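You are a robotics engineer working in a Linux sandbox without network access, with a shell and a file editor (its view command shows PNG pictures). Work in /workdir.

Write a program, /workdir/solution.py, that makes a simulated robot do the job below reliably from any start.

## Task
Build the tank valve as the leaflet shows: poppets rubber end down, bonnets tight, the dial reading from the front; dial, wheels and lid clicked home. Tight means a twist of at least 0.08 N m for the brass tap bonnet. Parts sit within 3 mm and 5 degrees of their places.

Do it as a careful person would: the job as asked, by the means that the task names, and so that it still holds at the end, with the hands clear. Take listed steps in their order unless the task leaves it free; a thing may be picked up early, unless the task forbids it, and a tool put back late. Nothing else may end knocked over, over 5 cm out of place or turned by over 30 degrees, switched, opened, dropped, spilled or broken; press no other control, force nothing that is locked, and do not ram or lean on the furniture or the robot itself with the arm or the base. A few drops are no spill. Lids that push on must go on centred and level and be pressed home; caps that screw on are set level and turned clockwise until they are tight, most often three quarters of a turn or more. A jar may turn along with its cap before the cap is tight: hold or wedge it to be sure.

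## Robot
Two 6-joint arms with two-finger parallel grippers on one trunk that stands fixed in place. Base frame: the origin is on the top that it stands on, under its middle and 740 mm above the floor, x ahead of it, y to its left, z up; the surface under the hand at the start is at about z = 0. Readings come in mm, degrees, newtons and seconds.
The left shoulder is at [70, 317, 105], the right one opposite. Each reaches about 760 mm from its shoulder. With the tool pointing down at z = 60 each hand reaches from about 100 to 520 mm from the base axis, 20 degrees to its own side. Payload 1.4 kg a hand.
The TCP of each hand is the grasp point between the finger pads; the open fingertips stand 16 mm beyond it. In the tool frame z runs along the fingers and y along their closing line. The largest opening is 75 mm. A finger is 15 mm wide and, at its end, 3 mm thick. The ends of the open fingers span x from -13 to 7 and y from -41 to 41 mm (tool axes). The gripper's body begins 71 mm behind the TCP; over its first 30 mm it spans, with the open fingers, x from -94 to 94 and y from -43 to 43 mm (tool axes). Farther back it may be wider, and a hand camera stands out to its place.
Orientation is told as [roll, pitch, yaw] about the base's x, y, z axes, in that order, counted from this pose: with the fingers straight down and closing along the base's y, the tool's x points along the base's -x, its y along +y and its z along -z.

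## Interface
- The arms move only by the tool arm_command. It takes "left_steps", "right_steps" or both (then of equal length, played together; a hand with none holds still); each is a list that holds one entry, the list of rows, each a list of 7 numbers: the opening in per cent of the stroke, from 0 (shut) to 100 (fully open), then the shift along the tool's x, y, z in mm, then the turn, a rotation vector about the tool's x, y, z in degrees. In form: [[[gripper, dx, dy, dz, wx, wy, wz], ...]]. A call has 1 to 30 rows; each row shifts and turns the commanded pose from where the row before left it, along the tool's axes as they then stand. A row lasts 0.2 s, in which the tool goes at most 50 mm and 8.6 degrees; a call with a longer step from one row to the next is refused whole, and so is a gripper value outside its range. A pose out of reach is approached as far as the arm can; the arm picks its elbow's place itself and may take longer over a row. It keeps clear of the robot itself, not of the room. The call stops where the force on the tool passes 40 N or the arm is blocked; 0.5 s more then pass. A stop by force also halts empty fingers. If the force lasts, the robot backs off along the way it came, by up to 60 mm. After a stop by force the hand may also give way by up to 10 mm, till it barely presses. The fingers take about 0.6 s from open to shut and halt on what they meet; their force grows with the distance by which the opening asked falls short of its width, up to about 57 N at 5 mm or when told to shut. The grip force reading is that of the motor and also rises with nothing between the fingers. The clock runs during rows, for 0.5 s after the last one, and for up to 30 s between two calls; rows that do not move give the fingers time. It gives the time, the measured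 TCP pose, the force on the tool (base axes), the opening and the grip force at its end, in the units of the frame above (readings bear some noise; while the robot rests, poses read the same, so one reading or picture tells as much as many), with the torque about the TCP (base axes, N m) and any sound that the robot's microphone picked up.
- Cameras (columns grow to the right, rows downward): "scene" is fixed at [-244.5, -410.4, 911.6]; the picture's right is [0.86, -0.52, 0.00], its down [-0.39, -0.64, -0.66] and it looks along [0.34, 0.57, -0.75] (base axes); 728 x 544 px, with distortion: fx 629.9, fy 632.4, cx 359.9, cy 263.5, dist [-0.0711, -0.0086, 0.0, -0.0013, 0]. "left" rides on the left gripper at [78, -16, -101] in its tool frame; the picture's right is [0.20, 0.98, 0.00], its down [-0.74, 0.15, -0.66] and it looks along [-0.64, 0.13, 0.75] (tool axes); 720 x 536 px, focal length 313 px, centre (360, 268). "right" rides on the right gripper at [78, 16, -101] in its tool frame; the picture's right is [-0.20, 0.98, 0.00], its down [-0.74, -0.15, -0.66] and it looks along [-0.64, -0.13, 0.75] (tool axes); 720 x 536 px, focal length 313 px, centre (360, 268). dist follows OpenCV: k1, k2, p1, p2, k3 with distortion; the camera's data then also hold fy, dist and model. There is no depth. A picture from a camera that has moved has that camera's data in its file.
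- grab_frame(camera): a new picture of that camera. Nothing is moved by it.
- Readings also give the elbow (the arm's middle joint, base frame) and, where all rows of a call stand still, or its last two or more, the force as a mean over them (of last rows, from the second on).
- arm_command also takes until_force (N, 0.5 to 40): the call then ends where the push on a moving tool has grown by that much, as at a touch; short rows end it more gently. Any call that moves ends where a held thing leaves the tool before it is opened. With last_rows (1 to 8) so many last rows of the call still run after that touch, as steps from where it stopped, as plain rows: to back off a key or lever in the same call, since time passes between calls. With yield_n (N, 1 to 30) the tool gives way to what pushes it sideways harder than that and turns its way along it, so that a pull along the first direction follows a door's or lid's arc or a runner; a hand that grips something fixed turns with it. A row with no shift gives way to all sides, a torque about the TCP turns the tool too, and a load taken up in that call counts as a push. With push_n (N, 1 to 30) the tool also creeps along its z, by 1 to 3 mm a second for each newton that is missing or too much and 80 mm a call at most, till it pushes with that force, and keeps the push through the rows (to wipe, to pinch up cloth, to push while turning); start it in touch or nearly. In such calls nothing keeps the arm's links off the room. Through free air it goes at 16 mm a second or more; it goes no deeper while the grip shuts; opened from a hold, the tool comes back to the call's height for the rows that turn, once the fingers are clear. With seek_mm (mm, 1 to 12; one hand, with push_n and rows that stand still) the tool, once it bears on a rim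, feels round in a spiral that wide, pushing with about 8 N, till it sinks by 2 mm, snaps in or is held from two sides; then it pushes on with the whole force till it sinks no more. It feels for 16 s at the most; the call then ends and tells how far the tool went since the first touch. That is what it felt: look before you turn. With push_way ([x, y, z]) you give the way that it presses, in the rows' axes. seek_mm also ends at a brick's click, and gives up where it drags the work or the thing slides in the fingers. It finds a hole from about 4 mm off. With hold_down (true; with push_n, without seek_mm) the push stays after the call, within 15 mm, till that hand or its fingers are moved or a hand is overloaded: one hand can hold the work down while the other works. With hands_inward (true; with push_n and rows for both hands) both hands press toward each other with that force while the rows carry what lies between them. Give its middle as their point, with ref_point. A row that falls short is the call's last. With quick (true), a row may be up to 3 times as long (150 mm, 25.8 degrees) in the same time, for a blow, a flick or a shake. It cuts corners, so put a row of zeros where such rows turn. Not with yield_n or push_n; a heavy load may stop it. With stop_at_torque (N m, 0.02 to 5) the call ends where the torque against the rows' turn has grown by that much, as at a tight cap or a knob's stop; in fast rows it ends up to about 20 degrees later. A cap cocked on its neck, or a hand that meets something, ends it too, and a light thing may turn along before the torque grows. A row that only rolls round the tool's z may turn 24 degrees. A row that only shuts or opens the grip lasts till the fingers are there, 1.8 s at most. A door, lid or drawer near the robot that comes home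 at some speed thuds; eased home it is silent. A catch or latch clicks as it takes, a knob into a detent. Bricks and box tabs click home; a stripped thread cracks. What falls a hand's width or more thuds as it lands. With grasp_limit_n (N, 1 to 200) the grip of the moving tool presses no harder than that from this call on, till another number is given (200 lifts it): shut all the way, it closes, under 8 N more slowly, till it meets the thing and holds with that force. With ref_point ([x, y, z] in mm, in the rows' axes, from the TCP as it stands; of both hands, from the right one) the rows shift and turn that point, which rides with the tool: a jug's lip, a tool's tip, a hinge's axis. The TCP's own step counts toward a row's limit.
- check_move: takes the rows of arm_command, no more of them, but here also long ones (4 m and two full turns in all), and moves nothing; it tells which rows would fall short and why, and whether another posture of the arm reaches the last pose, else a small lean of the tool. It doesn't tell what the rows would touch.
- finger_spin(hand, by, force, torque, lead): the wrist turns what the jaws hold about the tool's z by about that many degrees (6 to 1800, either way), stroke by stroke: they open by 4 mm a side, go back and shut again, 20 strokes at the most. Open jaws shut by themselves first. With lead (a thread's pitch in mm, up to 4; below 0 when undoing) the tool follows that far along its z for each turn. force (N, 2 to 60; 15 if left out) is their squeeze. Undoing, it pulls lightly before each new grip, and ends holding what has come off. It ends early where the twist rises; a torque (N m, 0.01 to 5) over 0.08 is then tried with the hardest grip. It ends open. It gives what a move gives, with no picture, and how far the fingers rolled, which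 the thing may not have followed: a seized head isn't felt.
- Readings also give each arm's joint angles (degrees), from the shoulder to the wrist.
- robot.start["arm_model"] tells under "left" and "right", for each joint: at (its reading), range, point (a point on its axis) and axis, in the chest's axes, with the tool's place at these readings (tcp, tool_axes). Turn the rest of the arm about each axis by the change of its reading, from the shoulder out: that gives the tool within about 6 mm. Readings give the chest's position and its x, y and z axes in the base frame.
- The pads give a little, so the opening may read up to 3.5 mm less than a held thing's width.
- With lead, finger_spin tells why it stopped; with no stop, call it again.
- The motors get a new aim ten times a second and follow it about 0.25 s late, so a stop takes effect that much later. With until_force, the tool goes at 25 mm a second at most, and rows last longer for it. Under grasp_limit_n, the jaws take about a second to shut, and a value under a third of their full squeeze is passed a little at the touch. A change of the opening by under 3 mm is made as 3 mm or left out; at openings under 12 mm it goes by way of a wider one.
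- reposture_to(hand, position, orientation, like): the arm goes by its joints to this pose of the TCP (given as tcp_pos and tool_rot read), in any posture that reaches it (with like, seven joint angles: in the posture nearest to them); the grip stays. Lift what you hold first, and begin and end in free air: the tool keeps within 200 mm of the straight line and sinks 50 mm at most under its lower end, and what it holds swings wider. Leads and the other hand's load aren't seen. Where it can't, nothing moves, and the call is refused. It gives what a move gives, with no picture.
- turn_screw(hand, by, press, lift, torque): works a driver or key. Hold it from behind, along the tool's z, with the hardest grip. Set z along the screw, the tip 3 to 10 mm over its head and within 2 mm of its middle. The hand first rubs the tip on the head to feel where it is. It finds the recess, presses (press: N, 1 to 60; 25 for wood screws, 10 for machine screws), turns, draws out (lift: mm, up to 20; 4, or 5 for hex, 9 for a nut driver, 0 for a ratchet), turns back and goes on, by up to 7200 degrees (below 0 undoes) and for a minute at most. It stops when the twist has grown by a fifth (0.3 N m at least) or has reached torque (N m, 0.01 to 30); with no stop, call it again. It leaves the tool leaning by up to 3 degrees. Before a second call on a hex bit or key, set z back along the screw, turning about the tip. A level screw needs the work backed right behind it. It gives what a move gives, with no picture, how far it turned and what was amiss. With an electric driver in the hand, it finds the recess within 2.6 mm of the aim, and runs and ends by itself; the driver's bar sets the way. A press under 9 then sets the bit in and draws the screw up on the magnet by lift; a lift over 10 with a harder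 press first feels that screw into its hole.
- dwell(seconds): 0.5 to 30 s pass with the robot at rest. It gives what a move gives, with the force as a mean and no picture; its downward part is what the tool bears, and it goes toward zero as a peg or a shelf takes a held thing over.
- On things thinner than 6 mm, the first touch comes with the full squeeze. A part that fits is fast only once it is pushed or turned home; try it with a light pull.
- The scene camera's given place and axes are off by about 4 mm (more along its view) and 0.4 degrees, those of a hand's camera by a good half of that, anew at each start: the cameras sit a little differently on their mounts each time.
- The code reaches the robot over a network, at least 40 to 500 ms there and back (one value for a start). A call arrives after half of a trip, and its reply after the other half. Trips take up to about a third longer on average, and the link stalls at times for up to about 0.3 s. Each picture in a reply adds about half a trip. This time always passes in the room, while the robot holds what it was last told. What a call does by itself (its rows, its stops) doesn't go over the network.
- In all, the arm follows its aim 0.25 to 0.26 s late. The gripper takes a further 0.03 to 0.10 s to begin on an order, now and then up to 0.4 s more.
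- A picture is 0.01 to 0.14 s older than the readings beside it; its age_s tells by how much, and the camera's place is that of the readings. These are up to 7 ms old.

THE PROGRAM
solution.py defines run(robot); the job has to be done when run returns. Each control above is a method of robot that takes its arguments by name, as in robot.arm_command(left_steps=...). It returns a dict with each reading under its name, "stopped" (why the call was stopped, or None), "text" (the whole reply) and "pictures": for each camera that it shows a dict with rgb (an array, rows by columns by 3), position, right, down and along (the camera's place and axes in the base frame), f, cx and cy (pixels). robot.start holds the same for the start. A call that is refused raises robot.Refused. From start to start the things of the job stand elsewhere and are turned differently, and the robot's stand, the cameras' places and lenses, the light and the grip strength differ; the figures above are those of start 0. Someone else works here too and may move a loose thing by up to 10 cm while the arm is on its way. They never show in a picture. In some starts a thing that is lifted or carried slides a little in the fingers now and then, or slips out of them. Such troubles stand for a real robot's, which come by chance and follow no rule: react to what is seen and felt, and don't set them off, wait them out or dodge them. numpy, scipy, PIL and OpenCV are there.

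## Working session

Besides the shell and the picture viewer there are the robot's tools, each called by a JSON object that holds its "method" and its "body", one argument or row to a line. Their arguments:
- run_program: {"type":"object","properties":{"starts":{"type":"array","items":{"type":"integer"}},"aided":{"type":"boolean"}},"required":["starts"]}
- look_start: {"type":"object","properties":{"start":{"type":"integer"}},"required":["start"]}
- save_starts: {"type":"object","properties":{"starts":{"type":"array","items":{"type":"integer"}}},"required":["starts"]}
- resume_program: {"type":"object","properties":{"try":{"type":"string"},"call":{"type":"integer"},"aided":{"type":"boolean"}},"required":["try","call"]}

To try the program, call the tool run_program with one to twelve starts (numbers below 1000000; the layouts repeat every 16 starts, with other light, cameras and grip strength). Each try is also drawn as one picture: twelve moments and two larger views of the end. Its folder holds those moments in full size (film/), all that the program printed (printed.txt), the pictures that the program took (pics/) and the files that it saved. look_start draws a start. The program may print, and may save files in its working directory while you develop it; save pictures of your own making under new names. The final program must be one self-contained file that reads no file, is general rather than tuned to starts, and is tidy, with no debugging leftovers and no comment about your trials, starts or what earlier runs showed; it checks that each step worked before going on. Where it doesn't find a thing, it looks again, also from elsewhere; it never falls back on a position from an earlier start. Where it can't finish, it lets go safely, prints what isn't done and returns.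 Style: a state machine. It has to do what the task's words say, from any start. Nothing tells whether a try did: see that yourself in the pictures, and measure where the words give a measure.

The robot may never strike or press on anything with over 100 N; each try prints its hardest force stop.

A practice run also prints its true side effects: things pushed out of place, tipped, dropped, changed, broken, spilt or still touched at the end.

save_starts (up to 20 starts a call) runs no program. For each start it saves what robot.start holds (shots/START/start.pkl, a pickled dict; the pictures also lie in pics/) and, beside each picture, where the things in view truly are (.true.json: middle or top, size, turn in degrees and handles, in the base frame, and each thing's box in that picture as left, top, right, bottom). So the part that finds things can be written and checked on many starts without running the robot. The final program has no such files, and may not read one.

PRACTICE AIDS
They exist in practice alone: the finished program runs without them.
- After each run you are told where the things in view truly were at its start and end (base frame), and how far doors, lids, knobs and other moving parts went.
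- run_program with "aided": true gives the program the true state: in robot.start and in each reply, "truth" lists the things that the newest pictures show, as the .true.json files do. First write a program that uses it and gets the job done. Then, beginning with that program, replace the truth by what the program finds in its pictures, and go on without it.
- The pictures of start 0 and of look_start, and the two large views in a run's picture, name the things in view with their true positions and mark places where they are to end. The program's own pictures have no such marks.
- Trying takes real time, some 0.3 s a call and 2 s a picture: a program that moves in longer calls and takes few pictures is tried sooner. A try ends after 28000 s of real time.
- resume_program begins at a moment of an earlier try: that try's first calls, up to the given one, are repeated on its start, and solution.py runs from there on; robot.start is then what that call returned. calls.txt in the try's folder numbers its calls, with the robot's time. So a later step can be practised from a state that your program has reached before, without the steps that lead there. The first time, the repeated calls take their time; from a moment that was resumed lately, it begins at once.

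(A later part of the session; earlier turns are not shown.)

{"method": "run_program", "body": {
  "starts": [214,215,216,217,218,219,220,221,222,223,224,225]
}}

```text
start 214: the program ran to its end; ended at 1063 s after 526 calls; force stops 0; side effects: none; picture: runs/038_start214/film.png
truly, at the start (base frame, mm): tap poppet middle [168.0, -63.0, 24.0], turned -96.0 degrees; tap poppet middle [281.0, -34.0, 14.0], turned 34.0 degrees; gauge magnet rotor middle [289.0, 95.0, 10.0], turned -34.0 degrees; yellow valve housing middle [107.0, -619.0, 38.0], turned -116.0 degrees; vent hose stub middle [303.0, -653.0, 19.0], turned 57.0 degrees; vent hose stub middle [243.0, -303.0, 19.0], turned -65.0 degrees; brass tap bonnet middle [294.0, 15.0, 16.0], turned -74.0 degrees; red hand wheel middle [507.0, -83.0, 8.0], turned -110.0 degrees; brass tap bonnet middle [266.0, 176.0, 11.0], turned 154.0 degrees; green hand wheel middle [203.0, 80.0, 8.0], turned 170.0 degrees; clear housing lid middle [556.0, 137.0, 14.0], turned -109.0 degrees; tank valve leaflet middle [537.0, -414.0, 133.0], turned -98.0 degrees; small drilled block middle [166.0, -82.0, 11.0], turned -96.0 degrees
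truly, at the end (base frame, mm): yellow valve housing middle [315.0, -200.0, 78.0], turned -90.0 degrees; vent hose stub middle [315.0, -278.0, 97.0], turned -90.0 degrees; vent hose stub middle [316.0, -123.0, 97.0], turned 90.0 degrees; brass tap bonnet middle [329.0, -173.0, 88.0], turned -120.0 degrees; red hand wheel middle [329.0, -173.0, 101.0], turned -150.0 degrees; brass tap bonnet middle [329.0, -227.0, 88.0], turned -61.0 degrees; green hand wheel middle [329.0, -227.0, 101.0], turned 120.0 degrees; level dial middle [293.0, -200.0, 82.0], turned -91.0 degrees; clear housing lid middle [315.0, -200.0, 123.0], turned -90.0 degrees
The valve is built.

start 215: the program ran to its end; ended at 1109 s after 535 calls; force stops 0; side effects: none; picture: runs/038_start215/film.png
truly, at the start (base frame, mm): tap poppet middle [380.0, 125.0, 24.0], turned -99.0 degrees; tap poppet middle [173.0, -78.0, 14.0], turned 62.0 degrees; gauge magnet rotor middle [457.0, -43.0, 10.0], turned 147.0 degrees; yellow valve housing middle [313.0, -405.0, 38.0], turned -169.0 degrees; vent hose stub middle [400.0, -236.0, 19.0], turned 120.0 degrees; vent hose stub middle [146.0, -191.0, 19.0], turned -93.0 degrees; brass tap bonnet middle [137.0, 181.0, 16.0], turned -86.0 degrees; red hand wheel middle [260.0, 147.0, 8.0], turned 117.0 degrees; green hand wheel middle [449.0, 63.0, 8.0], turned 80.0 degrees; level dial middle [347.0, 326.0, 8.0], turned 34.0 degrees; clear housing lid middle [572.0, 192.0, 14.0], turned 107.0 degrees; small drilled block middle [377.0, 105.0, 11.0], turned -99.0 degrees; tank valve leaflet middle [655.0, -268.0, 133.0], turned -96.0 degrees
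truly, at the end (base frame, mm): yellow valve housing middle [315.0, -100.0, 78.0], turned -90.0 degrees; vent hose stub middle [314.0, -23.0, 97.0], turned 90.0 degrees; vent hose stub middle [316.0, -178.0, 97.0], turned -90.0 degrees; brass tap bonnet middle [329.0, -127.0, 88.0], turned -60.0 degrees; red hand wheel middle [329.0, -73.0, 101.0], turned 91.0 degrees; brass tap bonnet middle [329.0, -73.0, 88.0], turned 61.0 degrees; green hand wheel middle [329.0, -127.0, 101.0], turned 58.0 degrees; level dial middle [293.0, -100.0, 82.0], turned -90.0 degrees; clear housing lid middle [315.0, -100.0, 123.0], turned 90.0 degrees
Setback: the fingers did not get down to the bonnet
Setback: the bonnet has slipped out of the fingers
The valve is built.

start 216: the program ran to its end; ended at 17338 s after 6633 calls; force stops 0; side effects: none; picture: runs/038_start216/film.png
truly, at the start (base frame, mm): tap poppet middle [304.0, 209.0, 24.0], turned -58.0 degrees; tap poppet middle [239.0, 108.0, 14.0], turned -70.0 degrees; gauge magnet rotor middle [447.0, 79.0, 10.0], turned -122.0 degrees; yellow valve housing middle [422.0, -243.0, 38.0], turned 71.0 degrees; vent hose stub middle [294.0, -362.0, 19.0], turned -177.0 degrees; vent hose stub middle [158.0, -210.0, 19.0], turned -14.0 degrees; red hand wheel middle [160.0, 91.0, 8.0], turned 33.0 degrees; brass tap bonnet middle [172.0, 406.0, 11.0], turned -15.0 degrees; green hand wheel middle [463.0, 196.0, 8.0], turned 21.0 degrees; level dial middle [382.0, 410.0, 8.0], turned 67.0 degrees; clear housing lid middle [519.0, 334.0, 14.0], turned 18.0 degrees; small drilled block middle [315.0, 192.0, 11.0], turned -58.0 degrees; tank valve leaflet middle [662.0, -111.0, 133.0], turned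 -92.0 degrees
truly, at the end (base frame, mm): gauge magnet rotor middle [447.0, 79.0, 10.0], turned -122.0 degrees; yellow valve housing middle [422.0, -243.0, 38.0], turned 71.0 degrees; vent hose stub middle [294.0, -362.0, 19.0], turned -177.0 degrees; vent hose stub middle [158.0, -210.0, 19.0], turned -14.0 degrees; brass tap bonnet middle [329.0, 27.0, 88.0], turned -180.0 degrees; brass tap bonnet middle [172.0, 406.0, 11.0], turned -15.0 degrees; green hand wheel middle [463.0, 196.0, 8.0], turned 21.0 degrees; level dial middle [382.0, 410.0, 8.0], turned 67.0 degrees; clear housing lid middle [519.0, 334.0, 14.0], turned 18.0 degrees; small drilled block middle [315.0, 192.0, 11.0], turned -58.0 degrees
Not done: right bonnet, rotor, dial, red wheel, green wheel, housing, left hose stub, right hose stub, lid

start 217: the program ran to its end; ended at 1022 s after 495 calls; force stops 0; side effects: none; picture: runs/038_start217/film.png
truly, at the start (base frame, mm): tap poppet middle [371.0, 178.0, 24.0], turned -65.0 degrees; tap poppet middle [171.0, 82.0, 14.0], turned 175.0 degrees; gauge magnet rotor middle [318.0, 450.0, 10.0], turned 118.0 degrees; yellow valve housing middle [259.0, -244.0, 38.0], turned -160.0 degrees; vent hose stub middle [386.0, -262.0, 19.0], turned 85.0 degrees; vent hose stub middle [421.0, -388.0, 19.0], turned 95.0 degrees; brass tap bonnet middle [145.0, 234.0, 16.0], turned -63.0 degrees; red hand wheel middle [137.0, 1.0, 8.0], turned -103.0 degrees; brass tap bonnet middle [236.0, 252.0, 11.0], turned 120.0 degrees; green hand wheel middle [462.0, 39.0, 8.0], turned -87.0 degrees; level dial middle [331.0, 318.0, 8.0], turned -119.0 degrees; clear housing lid middle [532.0, 373.0, 14.0], turned 88.0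 degrees; small drilled block middle [379.0, 160.0, 11.0], turned -65.0 degrees; tank valve leaflet middle [633.0, -27.0, 133.0], turned -98.0 degrees
truly, at the end (base frame, mm): yellow valve housing middle [315.0, 0.0, 78.0], turned -90.0 degrees; vent hose stub middle [315.0, 78.0, 97.0], turned 90.0 degrees; vent hose stub middle [314.0, -78.0, 97.0], turned -90.0 degrees; brass tap bonnet middle [329.0, 27.0, 88.0], turned 120.0 degrees; red hand wheel middle [329.0, 27.0, 101.0], turned -150.0 degrees; brass tap bonnet middle [329.0, -27.0, 88.0], turned -180.0 degrees; green hand wheel middle [329.0, -27.0, 101.0], turned -120.0 degrees; level dial middle [293.0, 0.0, 82.0], turned -90.0 degrees; clear housing lid middle [315.0, 0.0, 123.0], turned 0.0 degrees
The valve is built.

start 218: the program ran to its end; ended at 1563 s after 841 calls; force stops 1, the hardest at 40 N; side effects: none; picture: runs/038_start218/film.png
truly, at the start (base frame, mm): tap poppet middle [372.0, -285.0, 24.0], turned -28.0 degrees; tap poppet middle [408.0, -304.0, 24.0], turned -28.0 degrees; yellow valve housing middle [753.0, 14.0, 38.0], turned -171.0 degrees; vent hose stub middle [615.0, -125.0, 19.0], turned -141.0 degrees; vent hose stub middle [750.0, -116.0, 19.0], turned -120.0 degrees; brass tap bonnet middle [221.0, -121.0, 16.0], turned -10.0 degrees; red hand wheel middle [318.0, -23.0, 8.0], turned 99.0 degrees; brass tap bonnet middle [121.0, -170.0, 11.0], turned -95.0 degrees; green hand wheel middle [313.0, -101.0, 8.0], turned 142.0 degrees; level dial middle [109.0, -92.0, 8.0], turned -1.0 degrees; clear housing lid middle [221.0, 137.0, 14.0], turned 46.0 degrees; small drilled block middle [390.0, -294.0, 11.0], turned -28.0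 degrees; tank valve leaflet middle [595.0, 227.0, 133.0], turned -4.0 degrees
truly, at the end (base frame, mm): yellow valve housing middle [500.0, -85.0, 78.0], turned 0.0 degrees; vent hose stub middle [423.0, -86.0, 97.0], turned -180.0 degrees; vent hose stub middle [578.0, -86.0, 97.0], turned 0.0 degrees; brass tap bonnet middle [473.0, -71.0, 88.0], turned 30.0 degrees; red hand wheel middle [473.0, -71.0, 101.0], turned 59.0 degrees; brass tap bonnet middle [527.0, -71.0, 88.0], turned -90.0 degrees; green hand wheel middle [527.0, -71.0, 101.0], turned -90.0 degrees; level dial middle [500.0, -107.0, 82.0], turned 0.0 degrees; clear housing lid middle [500.0, -85.0, 123.0], turned 0.0 degrees; small drilled block middle [390.0, -294.0, 11.0], turned -28.0 degrees
Setback: the fingers did not get down to the bonnet
Setback: the hose stub does not get down to the bench there
Setback: the lid has slid in the fingers
Setback: the right arm cannot reach that pose
The valve is built.

start 219: the program ran to its end; ended at 1042 s after 521 calls; force stops 0; side effects: none; picture: runs/038_start219/film.png
truly, at the start (base frame, mm): tap poppet middle [151.0, 169.0, 24.0], turned -78.0 degrees; tap poppet middle [151.0, 38.0, 14.0], turned 49.0 degrees; gauge magnet rotor middle [273.0, 406.0, 10.0], turned -171.0 degrees; yellow valve housing middle [295.0, -298.0, 38.0], turned 22.0 degrees; vent hose stub middle [431.0, -361.0, 19.0], turned 116.0 degrees; vent hose stub middle [84.0, -142.0, 19.0], turned -46.0 degrees; red hand wheel middle [184.0, -82.0, 8.0], turned 45.0 degrees; brass tap bonnet middle [220.0, 304.0, 11.0], turned 159.0 degrees; green hand wheel middle [427.0, 380.0, 8.0], turned -163.0 degrees; level dial middle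 [336.0, 251.0, 8.0], turned -99.0 degrees; clear housing lid middle [460.0, 208.0, 14.0], turned 76.0 degrees; tank valve leaflet middle [608.0, -154.0, 133.0], turned -94.0 degrees; small drilled block middle [155.0, 150.0, 11.0], turned -78.0 degrees
truly, at the end (base frame, mm): yellow valve housing middle [315.0, 0.0, 78.0], turned 90.0 degrees; vent hose stub middle [315.0, -78.0, 97.0], turned -90.0 degrees; vent hose stub middle [315.0, 78.0, 97.0], turned 90.0 degrees; brass tap bonnet middle [329.0, 27.0, 88.0], turned -59.0 degrees; red hand wheel middle [329.0, 27.0, 101.0], turned 120.0 degrees; level dial middle [293.0, 0.0, 82.0], turned -91.0 degrees; clear housing lid middle [315.0, 0.0, 123.0], turned 90.0 degrees
The valve is built.

start 220: the program ran to its end; ended at 1121 s after 528 calls; force stops 0; side effects: none; picture: runs/038_start220/film.png
truly, at the start (base frame, mm): tap poppet middle [258.0, 93.0, 24.0], turned -116.0 degrees; tap poppet middle [241.0, 57.0, 24.0], turned -116.0 degrees; gauge magnet rotor middle [529.0, 166.0, 10.0], turned 70.0 degrees; yellow valve housing middle [295.0, -315.0, 38.0], turned 166.0 degrees; vent hose stub middle [317.0, -473.0, 19.0], turned -67.0 degrees; brass tap bonnet middle [159.0, 81.0, 11.0], turned -100.0 degrees; red hand wheel middle [174.0, -34.0, 8.0], turned -28.0 degrees; brass tap bonnet middle [374.0, 174.0, 11.0], turned -1.0 degrees; green hand wheel middle [220.0, 345.0, 8.0], turned -178.0 degrees; level dial middle [232.0, 184.0, 8.0], turned -139.0 degrees; clear housing lid middle [566.0, 54.0, 14.0], turned 89.0 degrees; tank valve leaflet middle [578.0, -294.0, 133.0], turned -94.0 degrees; small drilled block middle [250.0, 75.0, 11.0], turned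 -116.0 degrees
truly, at the end (base frame, mm): yellow valve housing middle [315.0, -100.0, 78.0], turned -90.0 degrees; vent hose stub middle [315.0, -22.0, 97.0], turned 90.0 degrees; vent hose stub middle [316.0, -177.0, 97.0], turned -90.0 degrees; red hand wheel middle [329.0, -73.0, 101.0], turned -90.0 degrees; green hand wheel middle [329.0, -127.0, 101.0], turned -1.0 degrees; level dial middle [293.0, -100.0, 82.0], turned -90.0 degrees; clear housing lid middle [315.0, -100.0, 123.0], turned 180.0 degrees
The valve is built.

start 221: the program ran to its end; ended at 983 s after 517 calls; force stops 0; side effects: none; picture: runs/038_start221/film.png
truly, at the start (base frame, mm): tap poppet middle [343.0, 198.0, 24.0], turned -76.0 degrees; tap poppet middle [195.0, 52.0, 14.0], turned -32.0 degrees; gauge magnet rotor middle [97.0, 68.0, 10.0], turned -91.0 degrees; yellow valve housing middle [275.0, -241.0, 38.0], turned -123.0 degrees; vent hose stub middle [414.0, -225.0, 19.0], turned -68.0 degrees; vent hose stub middle [465.0, -409.0, 19.0], turned -30.0 degrees; brass tap bonnet middle [180.0, 197.0, 16.0], turned -120.0 degrees; red hand wheel middle [460.0, -96.0, 8.0], turned -166.0 degrees; brass tap bonnet middle [160.0, 357.0, 11.0], turned 24.0 degrees; green hand wheel middle [461.0, 48.0, 8.0], turned -164.0 degrees; level dial middle [219.0, 416.0, 8.0], turned 135.0 degrees; clear housing lid middle [481.0, 376.0, 14.0], turned 107.0 degrees; small drilled block middle [348.0, 179.0, 11.0], turned -76.0 degrees; tank valve leaflet middle [617.0, -28.0, 133.0], turned -92.0 degrees
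truly, at the end (base frame, mm): yellow valve housing middle [315.0, 0.0, 78.0], turned -90.0 degrees; vent hose stub middle [315.0, -77.0, 97.0], turned -90.0 degrees; vent hose stub middle [315.0, 78.0, 97.0], turned 90.0 degrees; red hand wheel middle [329.0, 27.0, 101.0], turned -150.0 degrees; green hand wheel middle [329.0, -27.0, 101.0], turned -179.0 degrees; level dial middle [293.0, 0.0, 82.0], turned -90.0 degrees; clear housing lid middle [315.0, 0.0, 123.0], turned -90.0 degrees; small drilled block middle [348.0, 179.0, 11.0], turned -76.0 degrees
Setback: the fingers did not get down to the bonnet
Setback: the fingers did not get down to the bonnet
The valve is built.

start 222: the program ran to its end; ended at 988 s after 479 calls; force stops 0; side effects: none; picture: runs/038_start222/film.png
truly, at the start (base frame, mm): tap poppet middle [128.0, -10.0, 24.0], turned -119.0 degrees; tap poppet middle [109.0, -45.0, 24.0], turned -119.0 degrees; gauge magnet rotor middle [336.0, -13.0, 10.0], turned 57.0 degrees; yellow valve housing middle [83.0, -614.0, 38.0], turned 24.0 degrees; vent hose stub middle [409.0, -454.0, 19.0], turned 54.0 degrees; vent hose stub middle [267.0, -313.0, 19.0], turned 66.0 degrees; brass tap bonnet middle [173.0, 106.0, 16.0], turned -85.0 degrees; red hand wheel middle [341.0, -84.0, 8.0], turned 81.0 degrees; brass tap bonnet middle [380.0, 244.0, 11.0], turned 87.0 degrees; green hand wheel middle [149.0, -208.0, 8.0], turned 24.0 degrees; level dial middle [265.0, 206.0, 8.0], turned -152.0 degrees; clear housing lid middle [480.0, 112.0, 14.0], turned -64.0 degrees; tank valve leaflet middle [624.0, -258.0, 133.0], turned -85.0 degrees; small drilled block middle [118.0, -27.0, 11.0], turned -119.0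 degrees
truly, at the end (base frame, mm): yellow valve housing middle [315.0, -200.0, 78.0], turned -90.0 degrees; vent hose stub middle [315.0, -122.0, 97.0], turned 90.0 degrees; vent hose stub middle [316.0, -277.0, 97.0], turned -90.0 degrees; brass tap bonnet middle [329.0, -173.0, 88.0], turned -120.0 degrees; red hand wheel middle [329.0, -173.0, 101.0], turned -60.0 degrees; brass tap bonnet middle [329.0, -227.0, 88.0], turned 121.0 degrees; green hand wheel middle [329.0, -227.0, 101.0], turned -90.0 degrees; level dial middle [293.0, -200.0, 82.0], turned -90.0 degrees; clear housing lid middle [315.0, -200.0, 123.0], turned -90.0 degrees
The valve is built.

start 223: the program ran to its end; ended at 1013 s after 508 calls; force stops 0; side effects: none; picture: runs/038_start223/film.png
truly, at the start (base frame, mm): tap poppet middle [163.0, 62.0, 24.0], turned -70.0 degrees; tap poppet middle [245.0, 32.0, 14.0], turned 101.0 degrees; gauge magnet rotor middle [352.0, 215.0, 10.0], turned 166.0 degrees; yellow valve housing middle [352.0, -361.0, 38.0], turned -18.0 degrees; vent hose stub middle [464.0, -98.0, 19.0], turned -26.0 degrees; brass tap bonnet middle [287.0, 78.0, 11.0], turned 119.0 degrees; red hand wheel middle [145.0, -133.0, 8.0], turned 3.0 degrees; brass tap bonnet middle [273.0, 192.0, 11.0], turned 91.0 degrees; green hand wheel middle [198.0, 205.0, 8.0], turned 23.0 degrees; level dial middle [437.0, 302.0, 8.0], turned -114.0 degrees; clear housing lid middle [508.0, 160.0, 14.0], turned 144.0 degrees; tank valve leaflet middle [642.0, -175.0, 133.0], turned -85.0 degrees; small drilled block middle [170.0, 43.0, 11.0], turned -70.0 degrees
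truly, at the end (base frame, mm): yellow valve housing middle [315.0, -100.0, 78.0], turned 90.0 degrees; vent hose stub middle [316.0, -23.0, 97.0], turned 90.0 degrees; vent hose stub middle [315.0, -178.0, 97.0], turned -90.0 degrees; brass tap bonnet middle [329.0, -73.0, 88.0], turned 60.0 degrees; red hand wheel middle [329.0, -73.0, 101.0], turned 60.0 degrees; brass tap bonnet middle [329.0, -127.0, 88.0], turned 180.0 degrees; green hand wheel middle [329.0, -127.0, 101.0], turned -150.0 degrees; level dial middle [293.0, -100.0, 82.0], turned -90.0 degrees; clear housing lid middle [315.0, -100.0, 123.0], turned 90.0 degrees
The valve is built.

start 224: the program ran to its end; ended at 1041 s after 517 calls; force stops 0; side effects: none; picture: runs/038_start224/film.png
truly, at the start (base frame, mm): tap poppet middle [156.0, 453.0, 24.0], turned -73.0 degrees; tap poppet middle [168.0, 415.0, 24.0], turned -73.0 degrees; gauge magnet rotor middle [340.0, 667.0, 10.0], turned -47.0 degrees; yellow valve housing middle [380.0, 0.0, 38.0], turned -169.0 degrees; vent hose stub middle [245.0, 59.0, 19.0], turned 179.0 degrees; vent hose stub middle [126.0, -158.0, 19.0], turned -62.0 degrees; brass tap bonnet middle [268.0, 510.0, 11.0], turned 38.0 degrees; red hand wheel middle [478.0, 231.0, 8.0], turned -73.0 degrees; brass tap bonnet middle [217.0, 573.0, 11.0], turned -135.0 degrees; green hand wheel middle [89.0, 641.0, 8.0], turned -93.0 degrees; level dial middle [302.0, 571.0, 8.0], turned -82.0 degrees; clear housing lid middle [426.0, 495.0, 14.0], turned -82.0 degrees; small drilled block middle [162.0, 434.0, 11.0], turned -73.0 degrees
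truly, at the end (base frame, mm): yellow valve housing middle [315.0, 250.0, 78.0], turned -90.0 degrees; vent hose stub middle [316.0, 172.0, 97.0], turned -90.0 degrees; vent hose stub middle [314.0, 328.0, 97.0], turned 90.0 degrees; brass tap bonnet middle [329.0, 223.0, 88.0], turned -135.0 degrees; red hand wheel middle [329.0, 277.0, 101.0], turned 120.0 degrees; brass tap bonnet middle [329.0, 277.0, 88.0], turned 120.0 degrees; green hand wheel middle [329.0, 223.0, 101.0], turned -120.0 degrees; level dial middle [293.0, 250.0, 82.0], turned -90.0 degrees; clear housing lid middle [315.0, 250.0, 123.0], turned -90.0 degrees
The valve is built.

start 225: the program ran to its end; ended at 1147 s after 502 calls; force stops 0; side effects: none; picture: runs/038_start225/film.png
truly, at the start (base frame, mm): tap poppet middle [187.0, -86.0, 24.0], turned -94.0 degrees; tap poppet middle [333.0, -135.0, 14.0], turned -8.0 degrees; gauge magnet rotor middle [323.0, -50.0, 10.0], turned 23.0 degrees; yellow valve housing middle [135.0, -530.0, 38.0], turned 45.0 degrees; vent hose stub middle [374.0, -459.0, 19.0], turned 172.0 degrees; vent hose stub middle [199.0, -747.0, 19.0], turned 72.0 degrees; brass tap bonnet middle [275.0, -43.0, 16.0], turned -129.0 degrees; red hand wheel middle [406.0, -183.0, 8.0], turned 66.0 degrees; brass tap bonnet middle [188.0, 34.0, 11.0], turned 152.0 degrees; green hand wheel middle [382.0, 188.0, 8.0], turned -90.0 degrees; level dial middle [358.0, 63.0, 8.0], turned -79.0 degrees; clear housing lid middle [520.0, 37.0, 14.0], turned -76.0 degrees; tank valve leaflet middle [596.0, -353.0, 133.0], turned -91.0 degrees; small drilled block middle [186.0, -106.0, 11.0], turned -94.0 degrees
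truly, at the end (base frame, mm): tap poppet middle [329.0, -273.0, 76.0], turned -94.0 degrees; tap poppet middle [329.0, -327.0, 76.0], turned 37.0 degrees; gauge magnet rotor middle [293.0, -300.0, 72.0], turned 99.0 degrees; yellow valve housing middle [315.0, -300.0, 78.0], turned 90.0 degrees; vent hose stub middle [316.0, -223.0, 97.0], turned 90.0 degrees; vent hose stub middle [316.0, -378.0, 97.0], turned -90.0 degrees; brass tap bonnet middle [329.0, -273.0, 88.0], turned -60.0 degrees; red hand wheel middle [329.0, -273.0, 101.0], turned 90.0 degrees; brass tap bonnet middle [329.0, -327.0, 88.0], turned -120.0 degrees; green hand wheel middle [329.0, -327.0, 101.0], turned -32.0 degrees; level dial middle [293.0, -300.0, 82.0], turned -91.0 degrees; clear housing lid middle [315.0, -300.0, 123.0], turned -90.0 degrees
The valve is built.
```

```bash
cd /workdir; L=runs/038_start216/log.txt; grep -c . $L; grep -n " MOVE \|PRINT\|BUG" $L | cut -c1-190 | head -24; c=$(grep " MOVE right bonnet" $L | head -1 | awk '{print $2}' | tr -d c); grep -A45 " c$c .*MOVE right bonnet" $L | grep -v "lag mm" | cut -c1-220 | head -60
```

```text
12532
235: 385 c130 MOVE left poppet left cost 5.1 from [303.2 209.8  24.2] tilt 8/8 w 12 bite 4 final
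1809:1639 c958 MOVE left poppet left cost 5.1 from [303.9 208.4  24.1] tilt 8/8 w 12 bite 4 final
1846:1663 c972 MOVE left poppet left cost 5.1 from [303.3 208.4  24.2] tilt 8/8 w 12 bite 4 final
1879:1684 c986 MOVE left poppet left cost 5.6 from [239.3 107.7  14.1] tilt 8/8 w 12 bite 4 final
2221:1976 c1160 MOVE left poppet left cost 5.6 from [238.8 108.   14.1] tilt 8/8 w 12 bite 4 final
2270:2010 c1182 MOVE left poppet left cost 5.6 from [240.8 107.   14.1] tilt 8/8 w 12 bite 4 final
2302:2032 c1195 MOVE left poppet left cost 6.1 from [239.6 107.9  14.1] tilt 8/8 w 12 bite 4 final
2326:2049 c1206 MOVE left poppet left cost 6.1 from [238.9 107.7  14.1] tilt 8/8 w 12 bite 4 final
2367:2079 c1226 MOVE left poppet left cost 6.2 from [303.6 208.6  24.1] tilt 8/8 w 12 bite 4 final
3101:2625 c1611 MOVE left poppet left cost 6.2 from [304.1 208.   24.1] tilt 8/8 w 12 bite 4 final
3211:2690 c1669 MOVE left poppet right cost 6.8 from [239.2 107.2  14.1] tilt 15/15 w 12 bite 4 final
3268:2705 c1689 MOVE right poppet left cost 6.0 from [305.9 207.6  24.2] tilt 8/8 w 12 bite 4 final
3302:2722 c1702 MOVE right poppet left cost 6.0 from [303.1 207.9  24.1] tilt 8/8 w 12 bite 4 final
3330:2736 c1713 MOVE right poppet left cost 6.0 from [302.7 208.1  24.1] tilt 8/8 w 12 bite 4 final
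4454:3620 c2302 MOVE right poppet left cost 6.7 from [304.1 209.5  23.9] tilt 8/8 w 12 bite 4 final
4494:3644 c2319 MOVE right poppet left cost 7.0 from [304.3 208.2  24.1] tilt 15/15 w 12 bite 4 final
4517:3657 c2329 MOVE right poppet left cost 8.3 from [302.6 209.   24.2] tilt 15/15 w 12 bite 4 final
4554:3681 c2345 MOVE right poppet left cost 8.6 from [302.9 208.   24.2] tilt 15/15 w 12 bite 4 final
4589:3703 c2359 MOVE right poppet left cost 8.6 from [303.1 208.1  24.1] tilt 15/15 w 12 bite 4 final
4615:3717 c2370 MOVE right poppet left cost 10.5 from [303.2 208.1  24.1] tilt 15/15 w 12 bite 4 final
4663:3745 c2395 MOVE right poppet left cost 12.1 from [303.1 209.4  24.1] tilt 15/15 w 12 bite 4 final
4688:3760 c2405 MOVE right poppet left cost 12.3 from [303.2 207.9  24.1] tilt 15/15 w 12 bite 4 final
4712:3775 c2416 MOVE right poppet left cost 12.3 from [303.8 208.3  24.1] tilt 23/23 w 12 bite 4 final
5255:4233 c2707 MOVE right poppet left cost 12.7 from [304.1 207.9  24.1] tilt 23/23 w 12 bite 4 final
4958 c3197 MOVE right bonnet left cost 46.5 from [169.8 404.2  10.9] tilt 37/52 w 25 bite 4 final
4958 c3197 APPROACH
4961 c3198       arm l 21  t8329 tcp [173.6, 402.2, 67.0] F [-1.0, 0.3, 0.2] w 47.2
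4961 c3199       dwe l 0 {'seconds': 0.5} t8330 tcp [173.7, 402.2, 67.0] F [-0.5, 0.5, -0.2] w 47.2
4962 c3200    confirm bonnet False at [169.8 404.2  10.9] tilt 90 yaw -12 doubt 4.2 scores [0.02, 0.02, 0.01, 0.01]
4963 c3200    view 3200 leads [] missing ['bonnet']
4963 c3200 SURVEY
4965 c3201       arm l 18  t8336 tcp [204.3, 307.1, 199.6] F [0.0, -1.2, -0.7] w 15.2
4965 c3202       dwe l 0 {'seconds': 0.5} t8338 tcp [204.2, 307.1, 199.6] F [0.4, -0.8, 0.7] w 15.2
4967 c3203    view 3203 leads [] missing ['bonnet']
4967 c3203 SURVEY
4969 c3204       arm l 16  t8343 tcp [284.0, 299.6, 431.7] F [0.0, -0.2, 0.3] w 15.2
4970 c3205       dwe l 0 {'seconds': 0.5} t8344 tcp [284.0, 299.7, 431.7] F [-0.8, 0.2, 1.2] w 15.2
4973 c3206       arm r 21  t8349 tcp [170.1, 144.1, 208.0] F [0.6, 0.3, 1.7] w 15.2
4973 c3207       dwe r 0 {'seconds': 0.5} t8350 tcp [170.2, 144.6, 207.9] F [-0.7, -0.4, 0.5] w 15.2
4974 c3208    FOUND in 3208 bonnet [172.6 405.8  10.9] tilt 90 yaw -14 doubt 4.2
4974 c3208    view 3208 leads [] missing []
4974 c3208 SURVEY
4974 c3208 PLAN
4975 c3208 MOVE right bonnet left cost 57.7 from [172.6 405.8  10.9] tilt 38/52 w 25 bite 4 final
4975 c3208 APPROACH
4978 c3209       arm r 21  t8357 tcp [285.6, -298.9, 431.8] F [-0.3, 0.0, 0.4] w 15.2
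4979 c3210       dwe r 0 {'seconds': 0.5} t8358 tcp [285.6, -298.9, 431.7] F [0.2, -0.2, 1.4] w 15.2
4981 c3211       arm l 19  t8362 tcp [176.9, 404.3, 66.3] F [-0.9, -0.4, 0.6] w 47.2
4982 c3212       dwe l 0 {'seconds': 0.5} t8364 tcp [176.9, 404.2, 66.4] F [0.0, -0.8, 0.4] w 47.2
4983 c3213    confirm bonnet False at [172.6 405.8  10.9] tilt 90 yaw -14 doubt 4.2 scores [0.03, 0.03, 0.02, 0.01]
4983 c3213    view 3213 leads [] missing ['bonnet']
4983 c3213 SURVEY
4985 c3214       arm l 13  t8368 tcp [240.6, 429.5, 238.4] F [-1.3, -0.3, -0.5] w 15.2
4986 c3215       dwe l 0 {'seconds': 0.5} t8370 tcp [240.6, 429.5, 238.4] F [0.9, 0.4, 0.3] w 15.2
4987 c3216    confirm dial False at [382.  408.9   7.5] tilt 0 yaw 156 doubt 4.0 scores [0.02, 0.02, 0.01, 0.01]
4987 c3216    view 3216 leads [] missing ['dial', 'bonnet']
4987 c3216 SURVEY
4989 c3217       arm l 8  t8373 tcp [276.4, 383.2, 230.8] F [1.2, -0.2, 1.3] w 15.2
4990 c3218       dwe l 0 {'seconds': 0.5} t8375 tcp [276.4, 383.3, 230.8] F [0.9, -1.1, 0.9] w 15.2
4991 c3219    confirm drilled block False at [314.8 191.2  11. ] tilt 0 yaw 122 doubt 2.1 scores [0.02, 0.02, 0.02, 0.02]
4992 c3219    view 3219 leads [] missing ['drilled block', 'dial', 'bonnet']
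4992 c3219 SURVEY
```

```bash
cd /workdir; cat src/h_spot.py
```

```text
# --------------------------------------------------------------------------------------
# Telling loose things by their paint and their outline.
# --------------------------------------------------------------------------------------

# The least and the most of three tones: brightness, red over green, and green over blue,
# as logarithms, and less those of the bench.
PAINTS = {
    "bench": ((-0.35, -0.04, -0.05), (0.25, 0.06, 0.08)),
    "black": ((-9, -0.08, -0.1), (-0.35, 0.08, 0.08)),
    "white": ((0.3, -0.15, -0.1), (9, 0.12, 0.15)),
    "steel": ((-9, -0.05, -0.05), (9, 0.09, 0.11)),
    "mirror": ((-9, -0.05, -0.05), (9, 0.3, 0.4)),
    "brown": ((-9, 0.15, 0.12), (0.2, 0.32, 0.33)),
    "brass": ((-9, 0.11, 0.28), (9, 0.35, 0.8)),
    "gleam": ((-0.3, -0.05, 0.16), (9, 0.35, 0.8)),
    "yellow": ((-9, 0.12, 0.8), (9, 0.42, 9)),
    "red": ((-9, 0.55, -0.1), (9, 9, 0.3)),
    "green": ((-9, -9, 0), (9, -0.3, 0.6))}
COARSEST = 2.1                          # mm a pixel; beyond this a picture tells nothing
SURE, LIKELY, GONE = 0.53, 0.36, 0.27   # scores: a thing is there; worth another look; not there
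MOST_DOUBT = 4.5
CELL = 4
CELLS = np.stack(np.meshgrid(np.arange(-20, 880, CELL), np.arange(-900, 901, CELL), [0.0]), -1)[:, :, 0]


@dataclass(eq=False)
class Lead:
    """What may be a missing thing."""
    thing: Thing
    score: float
    view: View
    points: int = 0     # on its outline

    @property
    def rank(self):
        """Of two readings of one blot, the better is that which explains more edges."""
        return self.score * self.points ** 0.3


def painted(tones, paint):
    """How well tones agree with a paint, from 0 to 1."""
    low, high = np.array(PAINTS[paint], np.float32)
    share = np.clip(1 - (np.maximum(low - tones, tones - high) / (0.25, 0.08, 0.14)).max(axis=-1), 0, 1)
    return share * np.clip(np.abs(tones[..., 0]) / 0.2, 0, 1) if paint == "steel" else share


def shrunk(mask, cells):
    return cv2.erode(mask.astype(np.uint8), np.ones((2 * cells + 1,) * 2))


def doubt_from(eye, points):
    """How far off the place of a thing on the bench may be when it is seen from the eye."""
    return np.sum((points - eye) ** 2, axis=-1) / np.maximum(eye[2] - points[..., 2], 20) / 200


class Spotter:
    def __init__(self, bench, eyes):
        self.bench, self.eyes = bench, eyes
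        self.upset = {BONNET}       # kinds that are looked for in every way that they can lie
        self.fallen = set()         # and those that may also lie on other things, or lean on them
        self.leads = []
        self.misgrips = []          # places where the fingers closed on nothing

    def open_sight(self, view, points):
        """Which points are near enough, and are hidden by no known thing."""
        to_camera = inverse(view.camera)
        view.screens = [(thing.kind.shape, to_camera @ thing.pose, 3.0) for thing in self.bench.things]
        local = carry(to_camera, points)
        shown = self.bench.within(points) & (np.linalg.norm(local, axis=-1) < COARSEST * view.focal[0])
        shown[shown] = view.shows(local[shown])
        return shown

    def tones(self, view):
        if view.tones is None:
            red, green, blue = np.moveaxis(np.log(view.image + 10), 2, 0)
            tones, size = np.dstack([(red + green + blue) / 3, red - green, green - blue]), red.shape[::-1]
            pixels = np.stack(np.meshgrid(np.arange(4, size[0], 8), np.arange(4, size[1], 8)), axis=-1)
            coarse = cv2.resize(tones, pixels.shape[1::-1], interpolation=cv2.INTER_AREA)
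            bare = self.open_sight(view, view.on_level(pixels, 0).reshape(coarse.shape))
            usual = np.array([4.7, 0.02, 0.07])
            bare &= np.abs(coarse - usual)[..., 1:].max(axis=2) < 0.13
            if bare.sum() > 50:
                usual = np.median(coarse[bare], axis=0)
            levels = (np.where(bare, coarse[..., 0], usual[0]) * 45).astype(np.uint8)
            tones[..., 0] -= cv2.resize(cv2.GaussianBlur(cv2.medianBlur(levels, 21) / 45, (0, 0), 2), size)
            tones[..., 1:] -= usual[1:]
            view.tones = tones
        return view.tones

    def patches(self, view, kind):
        """Spots where the picture has a blot of a kind's paint, or a knot of edges on a plain ground."""
        def blots(cue, points, weights, count):
            radius = (19 if kind is LID else max(8, min(kind.shape.size[:2]) / 2)) / CELL
            fine, coarse = (cv2.GaussianBlur(cue, (0, 0), spread * radius + 0.5) for spread in (0.6, 2.0))
            scores = weights * (fine - coarse)
            return [points[spot] for spot in peaks(scores, count, round(2.5 * radius) + 3) if scores[spot] > 0.12]

        cells = CELLS + UP * self.bench.floor(CELLS)[..., None] * (kind in self.fallen)
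        shown, edges = self.open_sight(view, cells + UP * 12), edge_maps(view, 2).max(axis=0)
        points = cells + UP * min(0.65 * kind.shape.size[2], 12 if kind is POPPET else np.inf)
        pixels = view.project(points)
        paint = painted(view.sample(pixels, self.tones(view)), "mirror" if kind is POPPET else kind.paint)
        if kind is POPPET:
            spots = blots(view.sample(pixels, edges), points, cv2.blur(paint, (3, 3)) * shrunk(shown, 1), 6)
        else:
            spots = blots(paint * shown, points, shown, 5 if kind in self.fallen else 3)
        tank = shrunk(shown & (np.abs(cells[..., 2] - TANK_TOP) < 4), 2)
        return spots + blots(view.sample(view.project(cells + UP * 3), edges) * tank, cells + UP * 3, tank, 3)

    def likeness(self, thing, view):
        """How much of a thing is in sight, and how well the picture has its paints and bare bench round it."""
        shape, placed = thing.kind.shape, inverse(view.camera) @ thing.pose
        tones, eye = self.tones(view), inverse(placed)[:3, 3]
        if carry(placed, shape.corners)[:, 2].min() < 20:
            return 0.0, 0.0
        self.eyes.screen(view, thing)
        corners = view.pixels(carry(placed, shape.middle + (shape.corners - shape.middle) * 1.5))
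        pixels = np.stack(np.meshgrid(*np.linspace(corners.min(0), corners.max(0), 50).T), -1).reshape(-1, 2)
        behind = eye + unit(view.rays(pixels)) @ thing.pose[:3, :3] * (norm(eye - shape.middle) + shape.radius)
        solids = [solid for solid in shape.solids if solid.paint != "clear"]
        shares = np.array([solid.crossing(behind, eye, 0.0) for solid in solids])
        paints = np.array([solid.paint or thing.kind.paint for solid in solids])[shares.argmax(axis=0)]
        shares = shares.max(axis=0)
        shown = view.shows(carry(placed, behind + (eye - behind) * shares[:, None]))
        inside, around = shown & (shares > 0), shown & shape.hides(behind, eye, 6.0) & ~shape.hides(behind, eye, 2.0)
        eye, ground, taken = view.camera[:3, 3], view.on_level(pixels, 0), np.zeros(len(pixels), bool)
        for other in self.bench.things:
            if other is not thing and other.kind is not STAND:
                local = inverse(other.pose)
                covered = other.kind.shape.hides(carry(local, ground), carry(local, eye), 3.0)
                if self.bench.carries(other, thing):
                    around &= ~covered
                else:
                    taken |= covered
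        if not inside.any():
            return 0.0, 0.0
        tones = view.sample(pixels[None], tones)[0]
        groups = [painted(tones[inside & (paints == paint)], paint) for paint in sorted(set(paints[inside]))]
        within = math.exp(np.average([math.log(0.03 + 0.97 * group.mean()) for group in groups],
                                     weights=[math.sqrt(len(group)) for group in groups]))
        bare = (painted(tones[around], "bench").sum() + 4) / (around.sum() + 5)
        return inside.sum() / np.sum(shares > 0), math.sqrt(within * bare) * (1 - 0.5 * taken[inside].mean())

    def score(self, thing, view, fit):
        in_sight, likeness = self.likeness(thing, view)
        return fit.quality * likeness * min(1, in_sight / 0.5) * fit.points / (fit.points + 10)

    def blackness(self, view, placed):
        """How surely the poppet's rubber end is where a pose has it; below zero if that end is seen to be bare."""
        toward = unit(carry(inverse(placed), view.camera[:3, 3]))
        end_on = toward[2] < -0.3
        end = ring(2.5, 0.5) if end_on else ring(5.9, 1.2)[ring(1, 0) @ toward > 0.5]
        end = end[view.shows(carry(inverse(view.camera) @ placed, end))]
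        if len(end) < 4:
            return 0.0
        slid = carry(placed, end + np.linspace(-1.5, 1.5, 1 if end_on else 5)[:, None, None] * UP * (not end_on))
        black = -0.75 - np.median(view.sample(view.project(slid), self.tones(view))[..., 0], axis=1).min()
        return black if end_on else max(black, 0.0)

    def marked(self, thing, view, seen):
        """A seen pose, turned as the marks on the thing tell: the dial's scale, and the poppet's black end."""
        self.eyes.screen(view, thing)
        if thing.kind is POPPET:
            other = seen @ POPPET.end_over_end
            return other if self.blackness(view, other) > self.blackness(view, seen) + 0.1 + 0.2 * seen[2, 2] else seen
        return faced(thing.kind, view, seen)

    def ways_to_lie(self, kind, eye, spot):
        """Groups of poses that a thing may have at a spot, each with its odds. The last may be leaning ones."""
        groups, shape, fallen = [(kind.rests[:1], 1.0)], kind.shape, kind in self.fallen
        if kind in self.upset:
            groups += [([rest], 1.0 if fallen else 0.93) for rest in kind.rests[1:]]
        if fallen and self.bench.gap(spot) < shape.radius < 40 and doubt_from(eye, spot) < 2.5:
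            groups.append(([lying(shape, rot_y(tilt) @ rot_z(spin)) for tilt in np.arange(22.5, 180, 22.5)
                            for spin in np.arange(0, kind.period or 30, 30)], 0.85))
        return groups

    def identify(self, kind, view, spot, reach, floor):
        """The thing of a kind near a spot that suits the picture best."""
        eye, shape, best = view.camera[:3, 3], kind.shape, Lead(None, 0.0, view)
        shifts = level_shifts(reach, max(2 * norm(spot - eye) / view.focal[0], reach / 16))
        for rests, odds in self.ways_to_lie(kind, eye, spot):
            leaning, poses = len(rests) > 1, []
            for rest in rests if odds > best.score + 0.3 * leaning else ():
                middle = carry(rest, shape.middle)
                place = eye + (spot - eye) * (floor + middle[2] - eye[2]) / (spot[2] - eye[2])
                period = kind.period if abs(rest[2, 2]) > 0.99 else 360
                pace = 22.5 if leaning else min(15, 400 / shape.radius, period / 4)
                turns = np.arange(0, period, pace) if period else [0]
                poses += [flat(*place, yaw) @ pose(-middle) @ rest for yaw in turns]
            self.eyes.screen(view, Thing(kind, pose(spot - shape.middle)))
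            for promise, start in search_shape(view, shape, poses, shifts, keep=8 if leaning else 3):
                if (promise + 0.25) * odds > max(best.score, 0.55):
                    thing = Thing(kind, start, doubt=doubt_from(eye, spot))
                    fit = self.eyes.fit_resting(thing, [view], start, leaning)
                    thing.pose = self.marked(thing, view, fit.pose)
                    if self.bench.gap(thing.middle) > 1:
                        lead = Lead(thing, odds * self.score(thing, view, fit), view, fit.points)
                        best = lead if lead.rank > best.rank else best
        return best

    def candidates(self, view, kind):
        """The things of a kind that the picture may show."""
        spots = [(spot, 11 + 0.45 * kind.shape.radius) for spot in self.patches(view, kind)]
        spots += [(lead.thing.middle, 6 + 2 * lead.thing.doubt) for lead in self.leads
                  if lead.thing.kind is kind and self.open_sight(view, lead.thing.middle[None])[0]]
        found = [self.identify(kind, view, spot, reach, self.bench.floor(spot) * (kind in self.fallen))
                 for spot, reach in spots]
        for block in self.bench.find(BLOCK) if kind is POPPET else ():
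            for x in POPPET_HOLES:
                spot = carry(block.pose, UP * POPPET_HOLE_FLOOR + kind.shape.middle + (x, 0, 0))
                found.append(self.identify(kind, view, spot, 5, POPPET_HOLE_FLOOR))
                found[-1].score *= 1.3      # little of it shows there, but it is a likely place
        return sorted((lead for lead in found if lead.score > LIKELY
                       and sum(norm(place - lead.thing.middle) < 12 for place in self.misgrips) < 2),
                      key=lambda lead: -lead.score)

    def agreed(self, first, second):
        """The thing that two leads stand for if they show the same from two sides, or else None."""
        eyes = np.array([lead.view.camera[:3, 3] for lead in (first, second)])
        middles = np.array([lead.thing.middle for lead in (first, second)])
        rays, doubt = unit(middles - eyes), min(first.thing.doubt, second.thing.doubt)
        depths = np.linalg.lstsq(rays.T * (1, -1), middles[1] - middles[0], rcond=None)[0]
        ends = middles + rays * depths[:, None]
        if (first.thing.kind is not second.thing.kind or angle_between(*rays) < 20 or doubt > MOST_DOUBT
                or np.abs(depths).max() > 25 or norm(ends[0] - ends[1]) > 2 + first.thing.doubt + second.thing.doubt):
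            return None
        options = []
        for lead in (first, second):
            thing = Thing(lead.thing.kind, shifted(lead.thing.pose, ends.mean(axis=0) - lead.thing.middle), doubt=doubt)
            thing.pose = self.eyes.fit_resting(thing, [first.view, second.view], thing.pose, True).pose
            for each in (thing, lead.thing):
                scores = [self.rescore(each, view).score for view in (first.view, second.view)]
                leaning = at_rest(each.kind, each.pose) is None
                options.append((min(sum(scores), 3 * min(scores)) - 0.06 * leaning, each))
        score, thing = max(options, key=lambda option: option[0])
        return thing if score > 2 * LIKELY + 0.15 else None

    def rescore(self, thing, view):
        """Fit a thing to a picture from its present pose."""
        fit = self.eyes.fit_resting(thing, [view], thing.pose, at_rest(thing.kind, thing.pose) is None)
        seen = Thing(thing.kind, self.marked(thing, view, fit.pose), doubt=doubt_from(view.camera[:3, 3], thing.middle))
        return Lead(seen, self.score(seen, view, fit), view, fit.points)

    def discover(self, view):
        """Add the missing things that the picture shows well, or that it bears out. Returns new leads."""
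        new = []
        for kind in self.bench.missing():
            for lead in self.candidates(view, kind):
                thing = lead.thing
                if kind not in self.bench.missing() or self.bench.gap(thing.middle) < 1:
                    continue
                plain = kind.lowest(thing.pose) < 13 and at_rest(kind, thing.pose) is not None
                if not (plain and lead.score > SURE and thing.doubt < MOST_DOUBT):
                    thing = next(filter(None, (self.agreed(old, lead) for old in self.leads)), None)
                if thing:
                    thing.pose = first_of(at_rest(kind, thing.pose), thing.pose)
                    self.bench.things.append(thing)
                    self.bench.ground.append(thing.pose[:2, 3])
                elif all(norm(other.thing.middle - lead.thing.middle) > 8 for other in new):
                    new.append(lead)
        self.leads = [lead for lead in self.leads + new
                      if lead.thing.kind in self.bench.missing() and self.bench.gap(lead.thing.middle) > 1][-16:]
        view.maps.clear()
        return new

    def confirm(self, thing, view):
        """Look for a thing round where it was last seen. Take its pose, or strike it off if it is gone."""
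        self.bench.things.remove(thing)
        kind, floor = thing.kind, thing.kind.lowest(thing.pose)
        same = self.rescore(thing, view)
        reach = 8 + 3 * thing.doubt + 0.3 * kind.shape.radius
        other = self.identify(kind, view, thing.middle, reach, floor * (floor > 5))
        best = same if same.rank > 0.93 * other.rank else other
        if best.score < GONE:
            return False
        thing.pose = self.marked(thing, view, nearest_turn(kind, best.thing.pose, thing.pose))
        thing.doubt = best.thing.doubt
        self.bench.things.append(thing)
        return True

    def review(self, view, skip=None):
        """Bring up to date the loose things that the picture shows well. Returns those that are gone."""
        gone = []
        for thing in [thing for thing in self.bench.things if not thing.seated and thing is not skip]:
            doubt = doubt_from(view.camera[:3, 3], thing.middle)
            in_sight, likeness = self.likeness(thing, view) if doubt < 3 else (0, 0)
            if in_sight > 0.85 and (doubt < 0.6 * thing.doubt or likeness < 0.5):
                if self.confirm(thing, view):
                    thing.pose = first_of(at_rest(thing.kind, thing.pose), thing.pose)
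                else:
                    gone.append(thing)
        return gone
```

```bash
cd /workdir; ls; ls src dev bak | head -150; wc -l src/*.py
```

```text
__pycache__
bak
dev
log.txt
pics
runs
shots
solution.py
src
start0
v
bak:
src_015
src_017
src_018
src_022
src_023
src_024
src_029
src_030pre
src_031
src_032
src_033pre
src_035
src_037
src_0646

dev:
aided.py
ba0.pkl
ba0.py
ba1.pkl
ba1.py
ba2.pkl
ba2.py
ba3.pkl
ba3.py
ba4.pkl
ba4.py
ba5.py
ba6.pkl
ba6.py
brief.sh
build.sh
c1.py
c2.py
c3.py
c4.py
cals.pkl
ck1.pkl
ck1.py
ck2.pkl
ck2.py
ck3.pkl
ck3.py
ck4.pkl
ck4.py
ck5.py
ck6.py
d0.py
d1.py
d10.py
d11.py
d12.py
d13.py
d14.py
d15.py
d16.py
d2.py
d3.py
d4.py
d5.py
d6.py
d7.py
d8.py
d9.py
dial1.py
dr.py
drop_exp.py
e.py
e1.py
e2.py
e3.py
e4.py
e5.py
e6.py
ed.py
err1.py
err2.py
err3.py
err4.py
exp1.py
f1.py
f2.py
f3.pkl
f3.py
fv1.py
fv2.py
fv3.py
fv4.py
g1.py
g10.py
g11.py
g12.py
g13.py
g14.py
g15.py
g16.py
g17.py
g18.py
g2.py
g3.py
g4.py
g5.py
g6.py
g7.py
g8.py
g9.py
hyp.pkl
ih.py
ih2.py
ih3.py
inject.py
inject2.py
ins.py
job0.py
k1.py
kin0.py
l1.py
l2.py
lag0.py
lag1.py
lag2.py
lay.py
layouts.pkl
lib.py
lk1.py
lug.py
mklay.py
mont.py
osc.py
p1.py
p2.pkl
p2.py
pv.py
r1.py
res.sh
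s1.py
sb.sh
se1.py
se2.py
se3.py
self_exp.py
shapefit.py
show.py
sl1.py
sl2.py
st1.py
st2.py
st3.py
st4.py
   152 src/a_geometry.py
   155 src/b_shapes.py
   137 src/c_robot.py
   267 src/d_parts.py
   184 src/e_vision.py
   255 src/f_arm.py
   244 src/g_bench.py
   178 src/h_find.py
   295 src/h_spot.py
   232 src/i_plan.py
    62 src/j_search.py
   482 src/k_job.py
  2643 total
```

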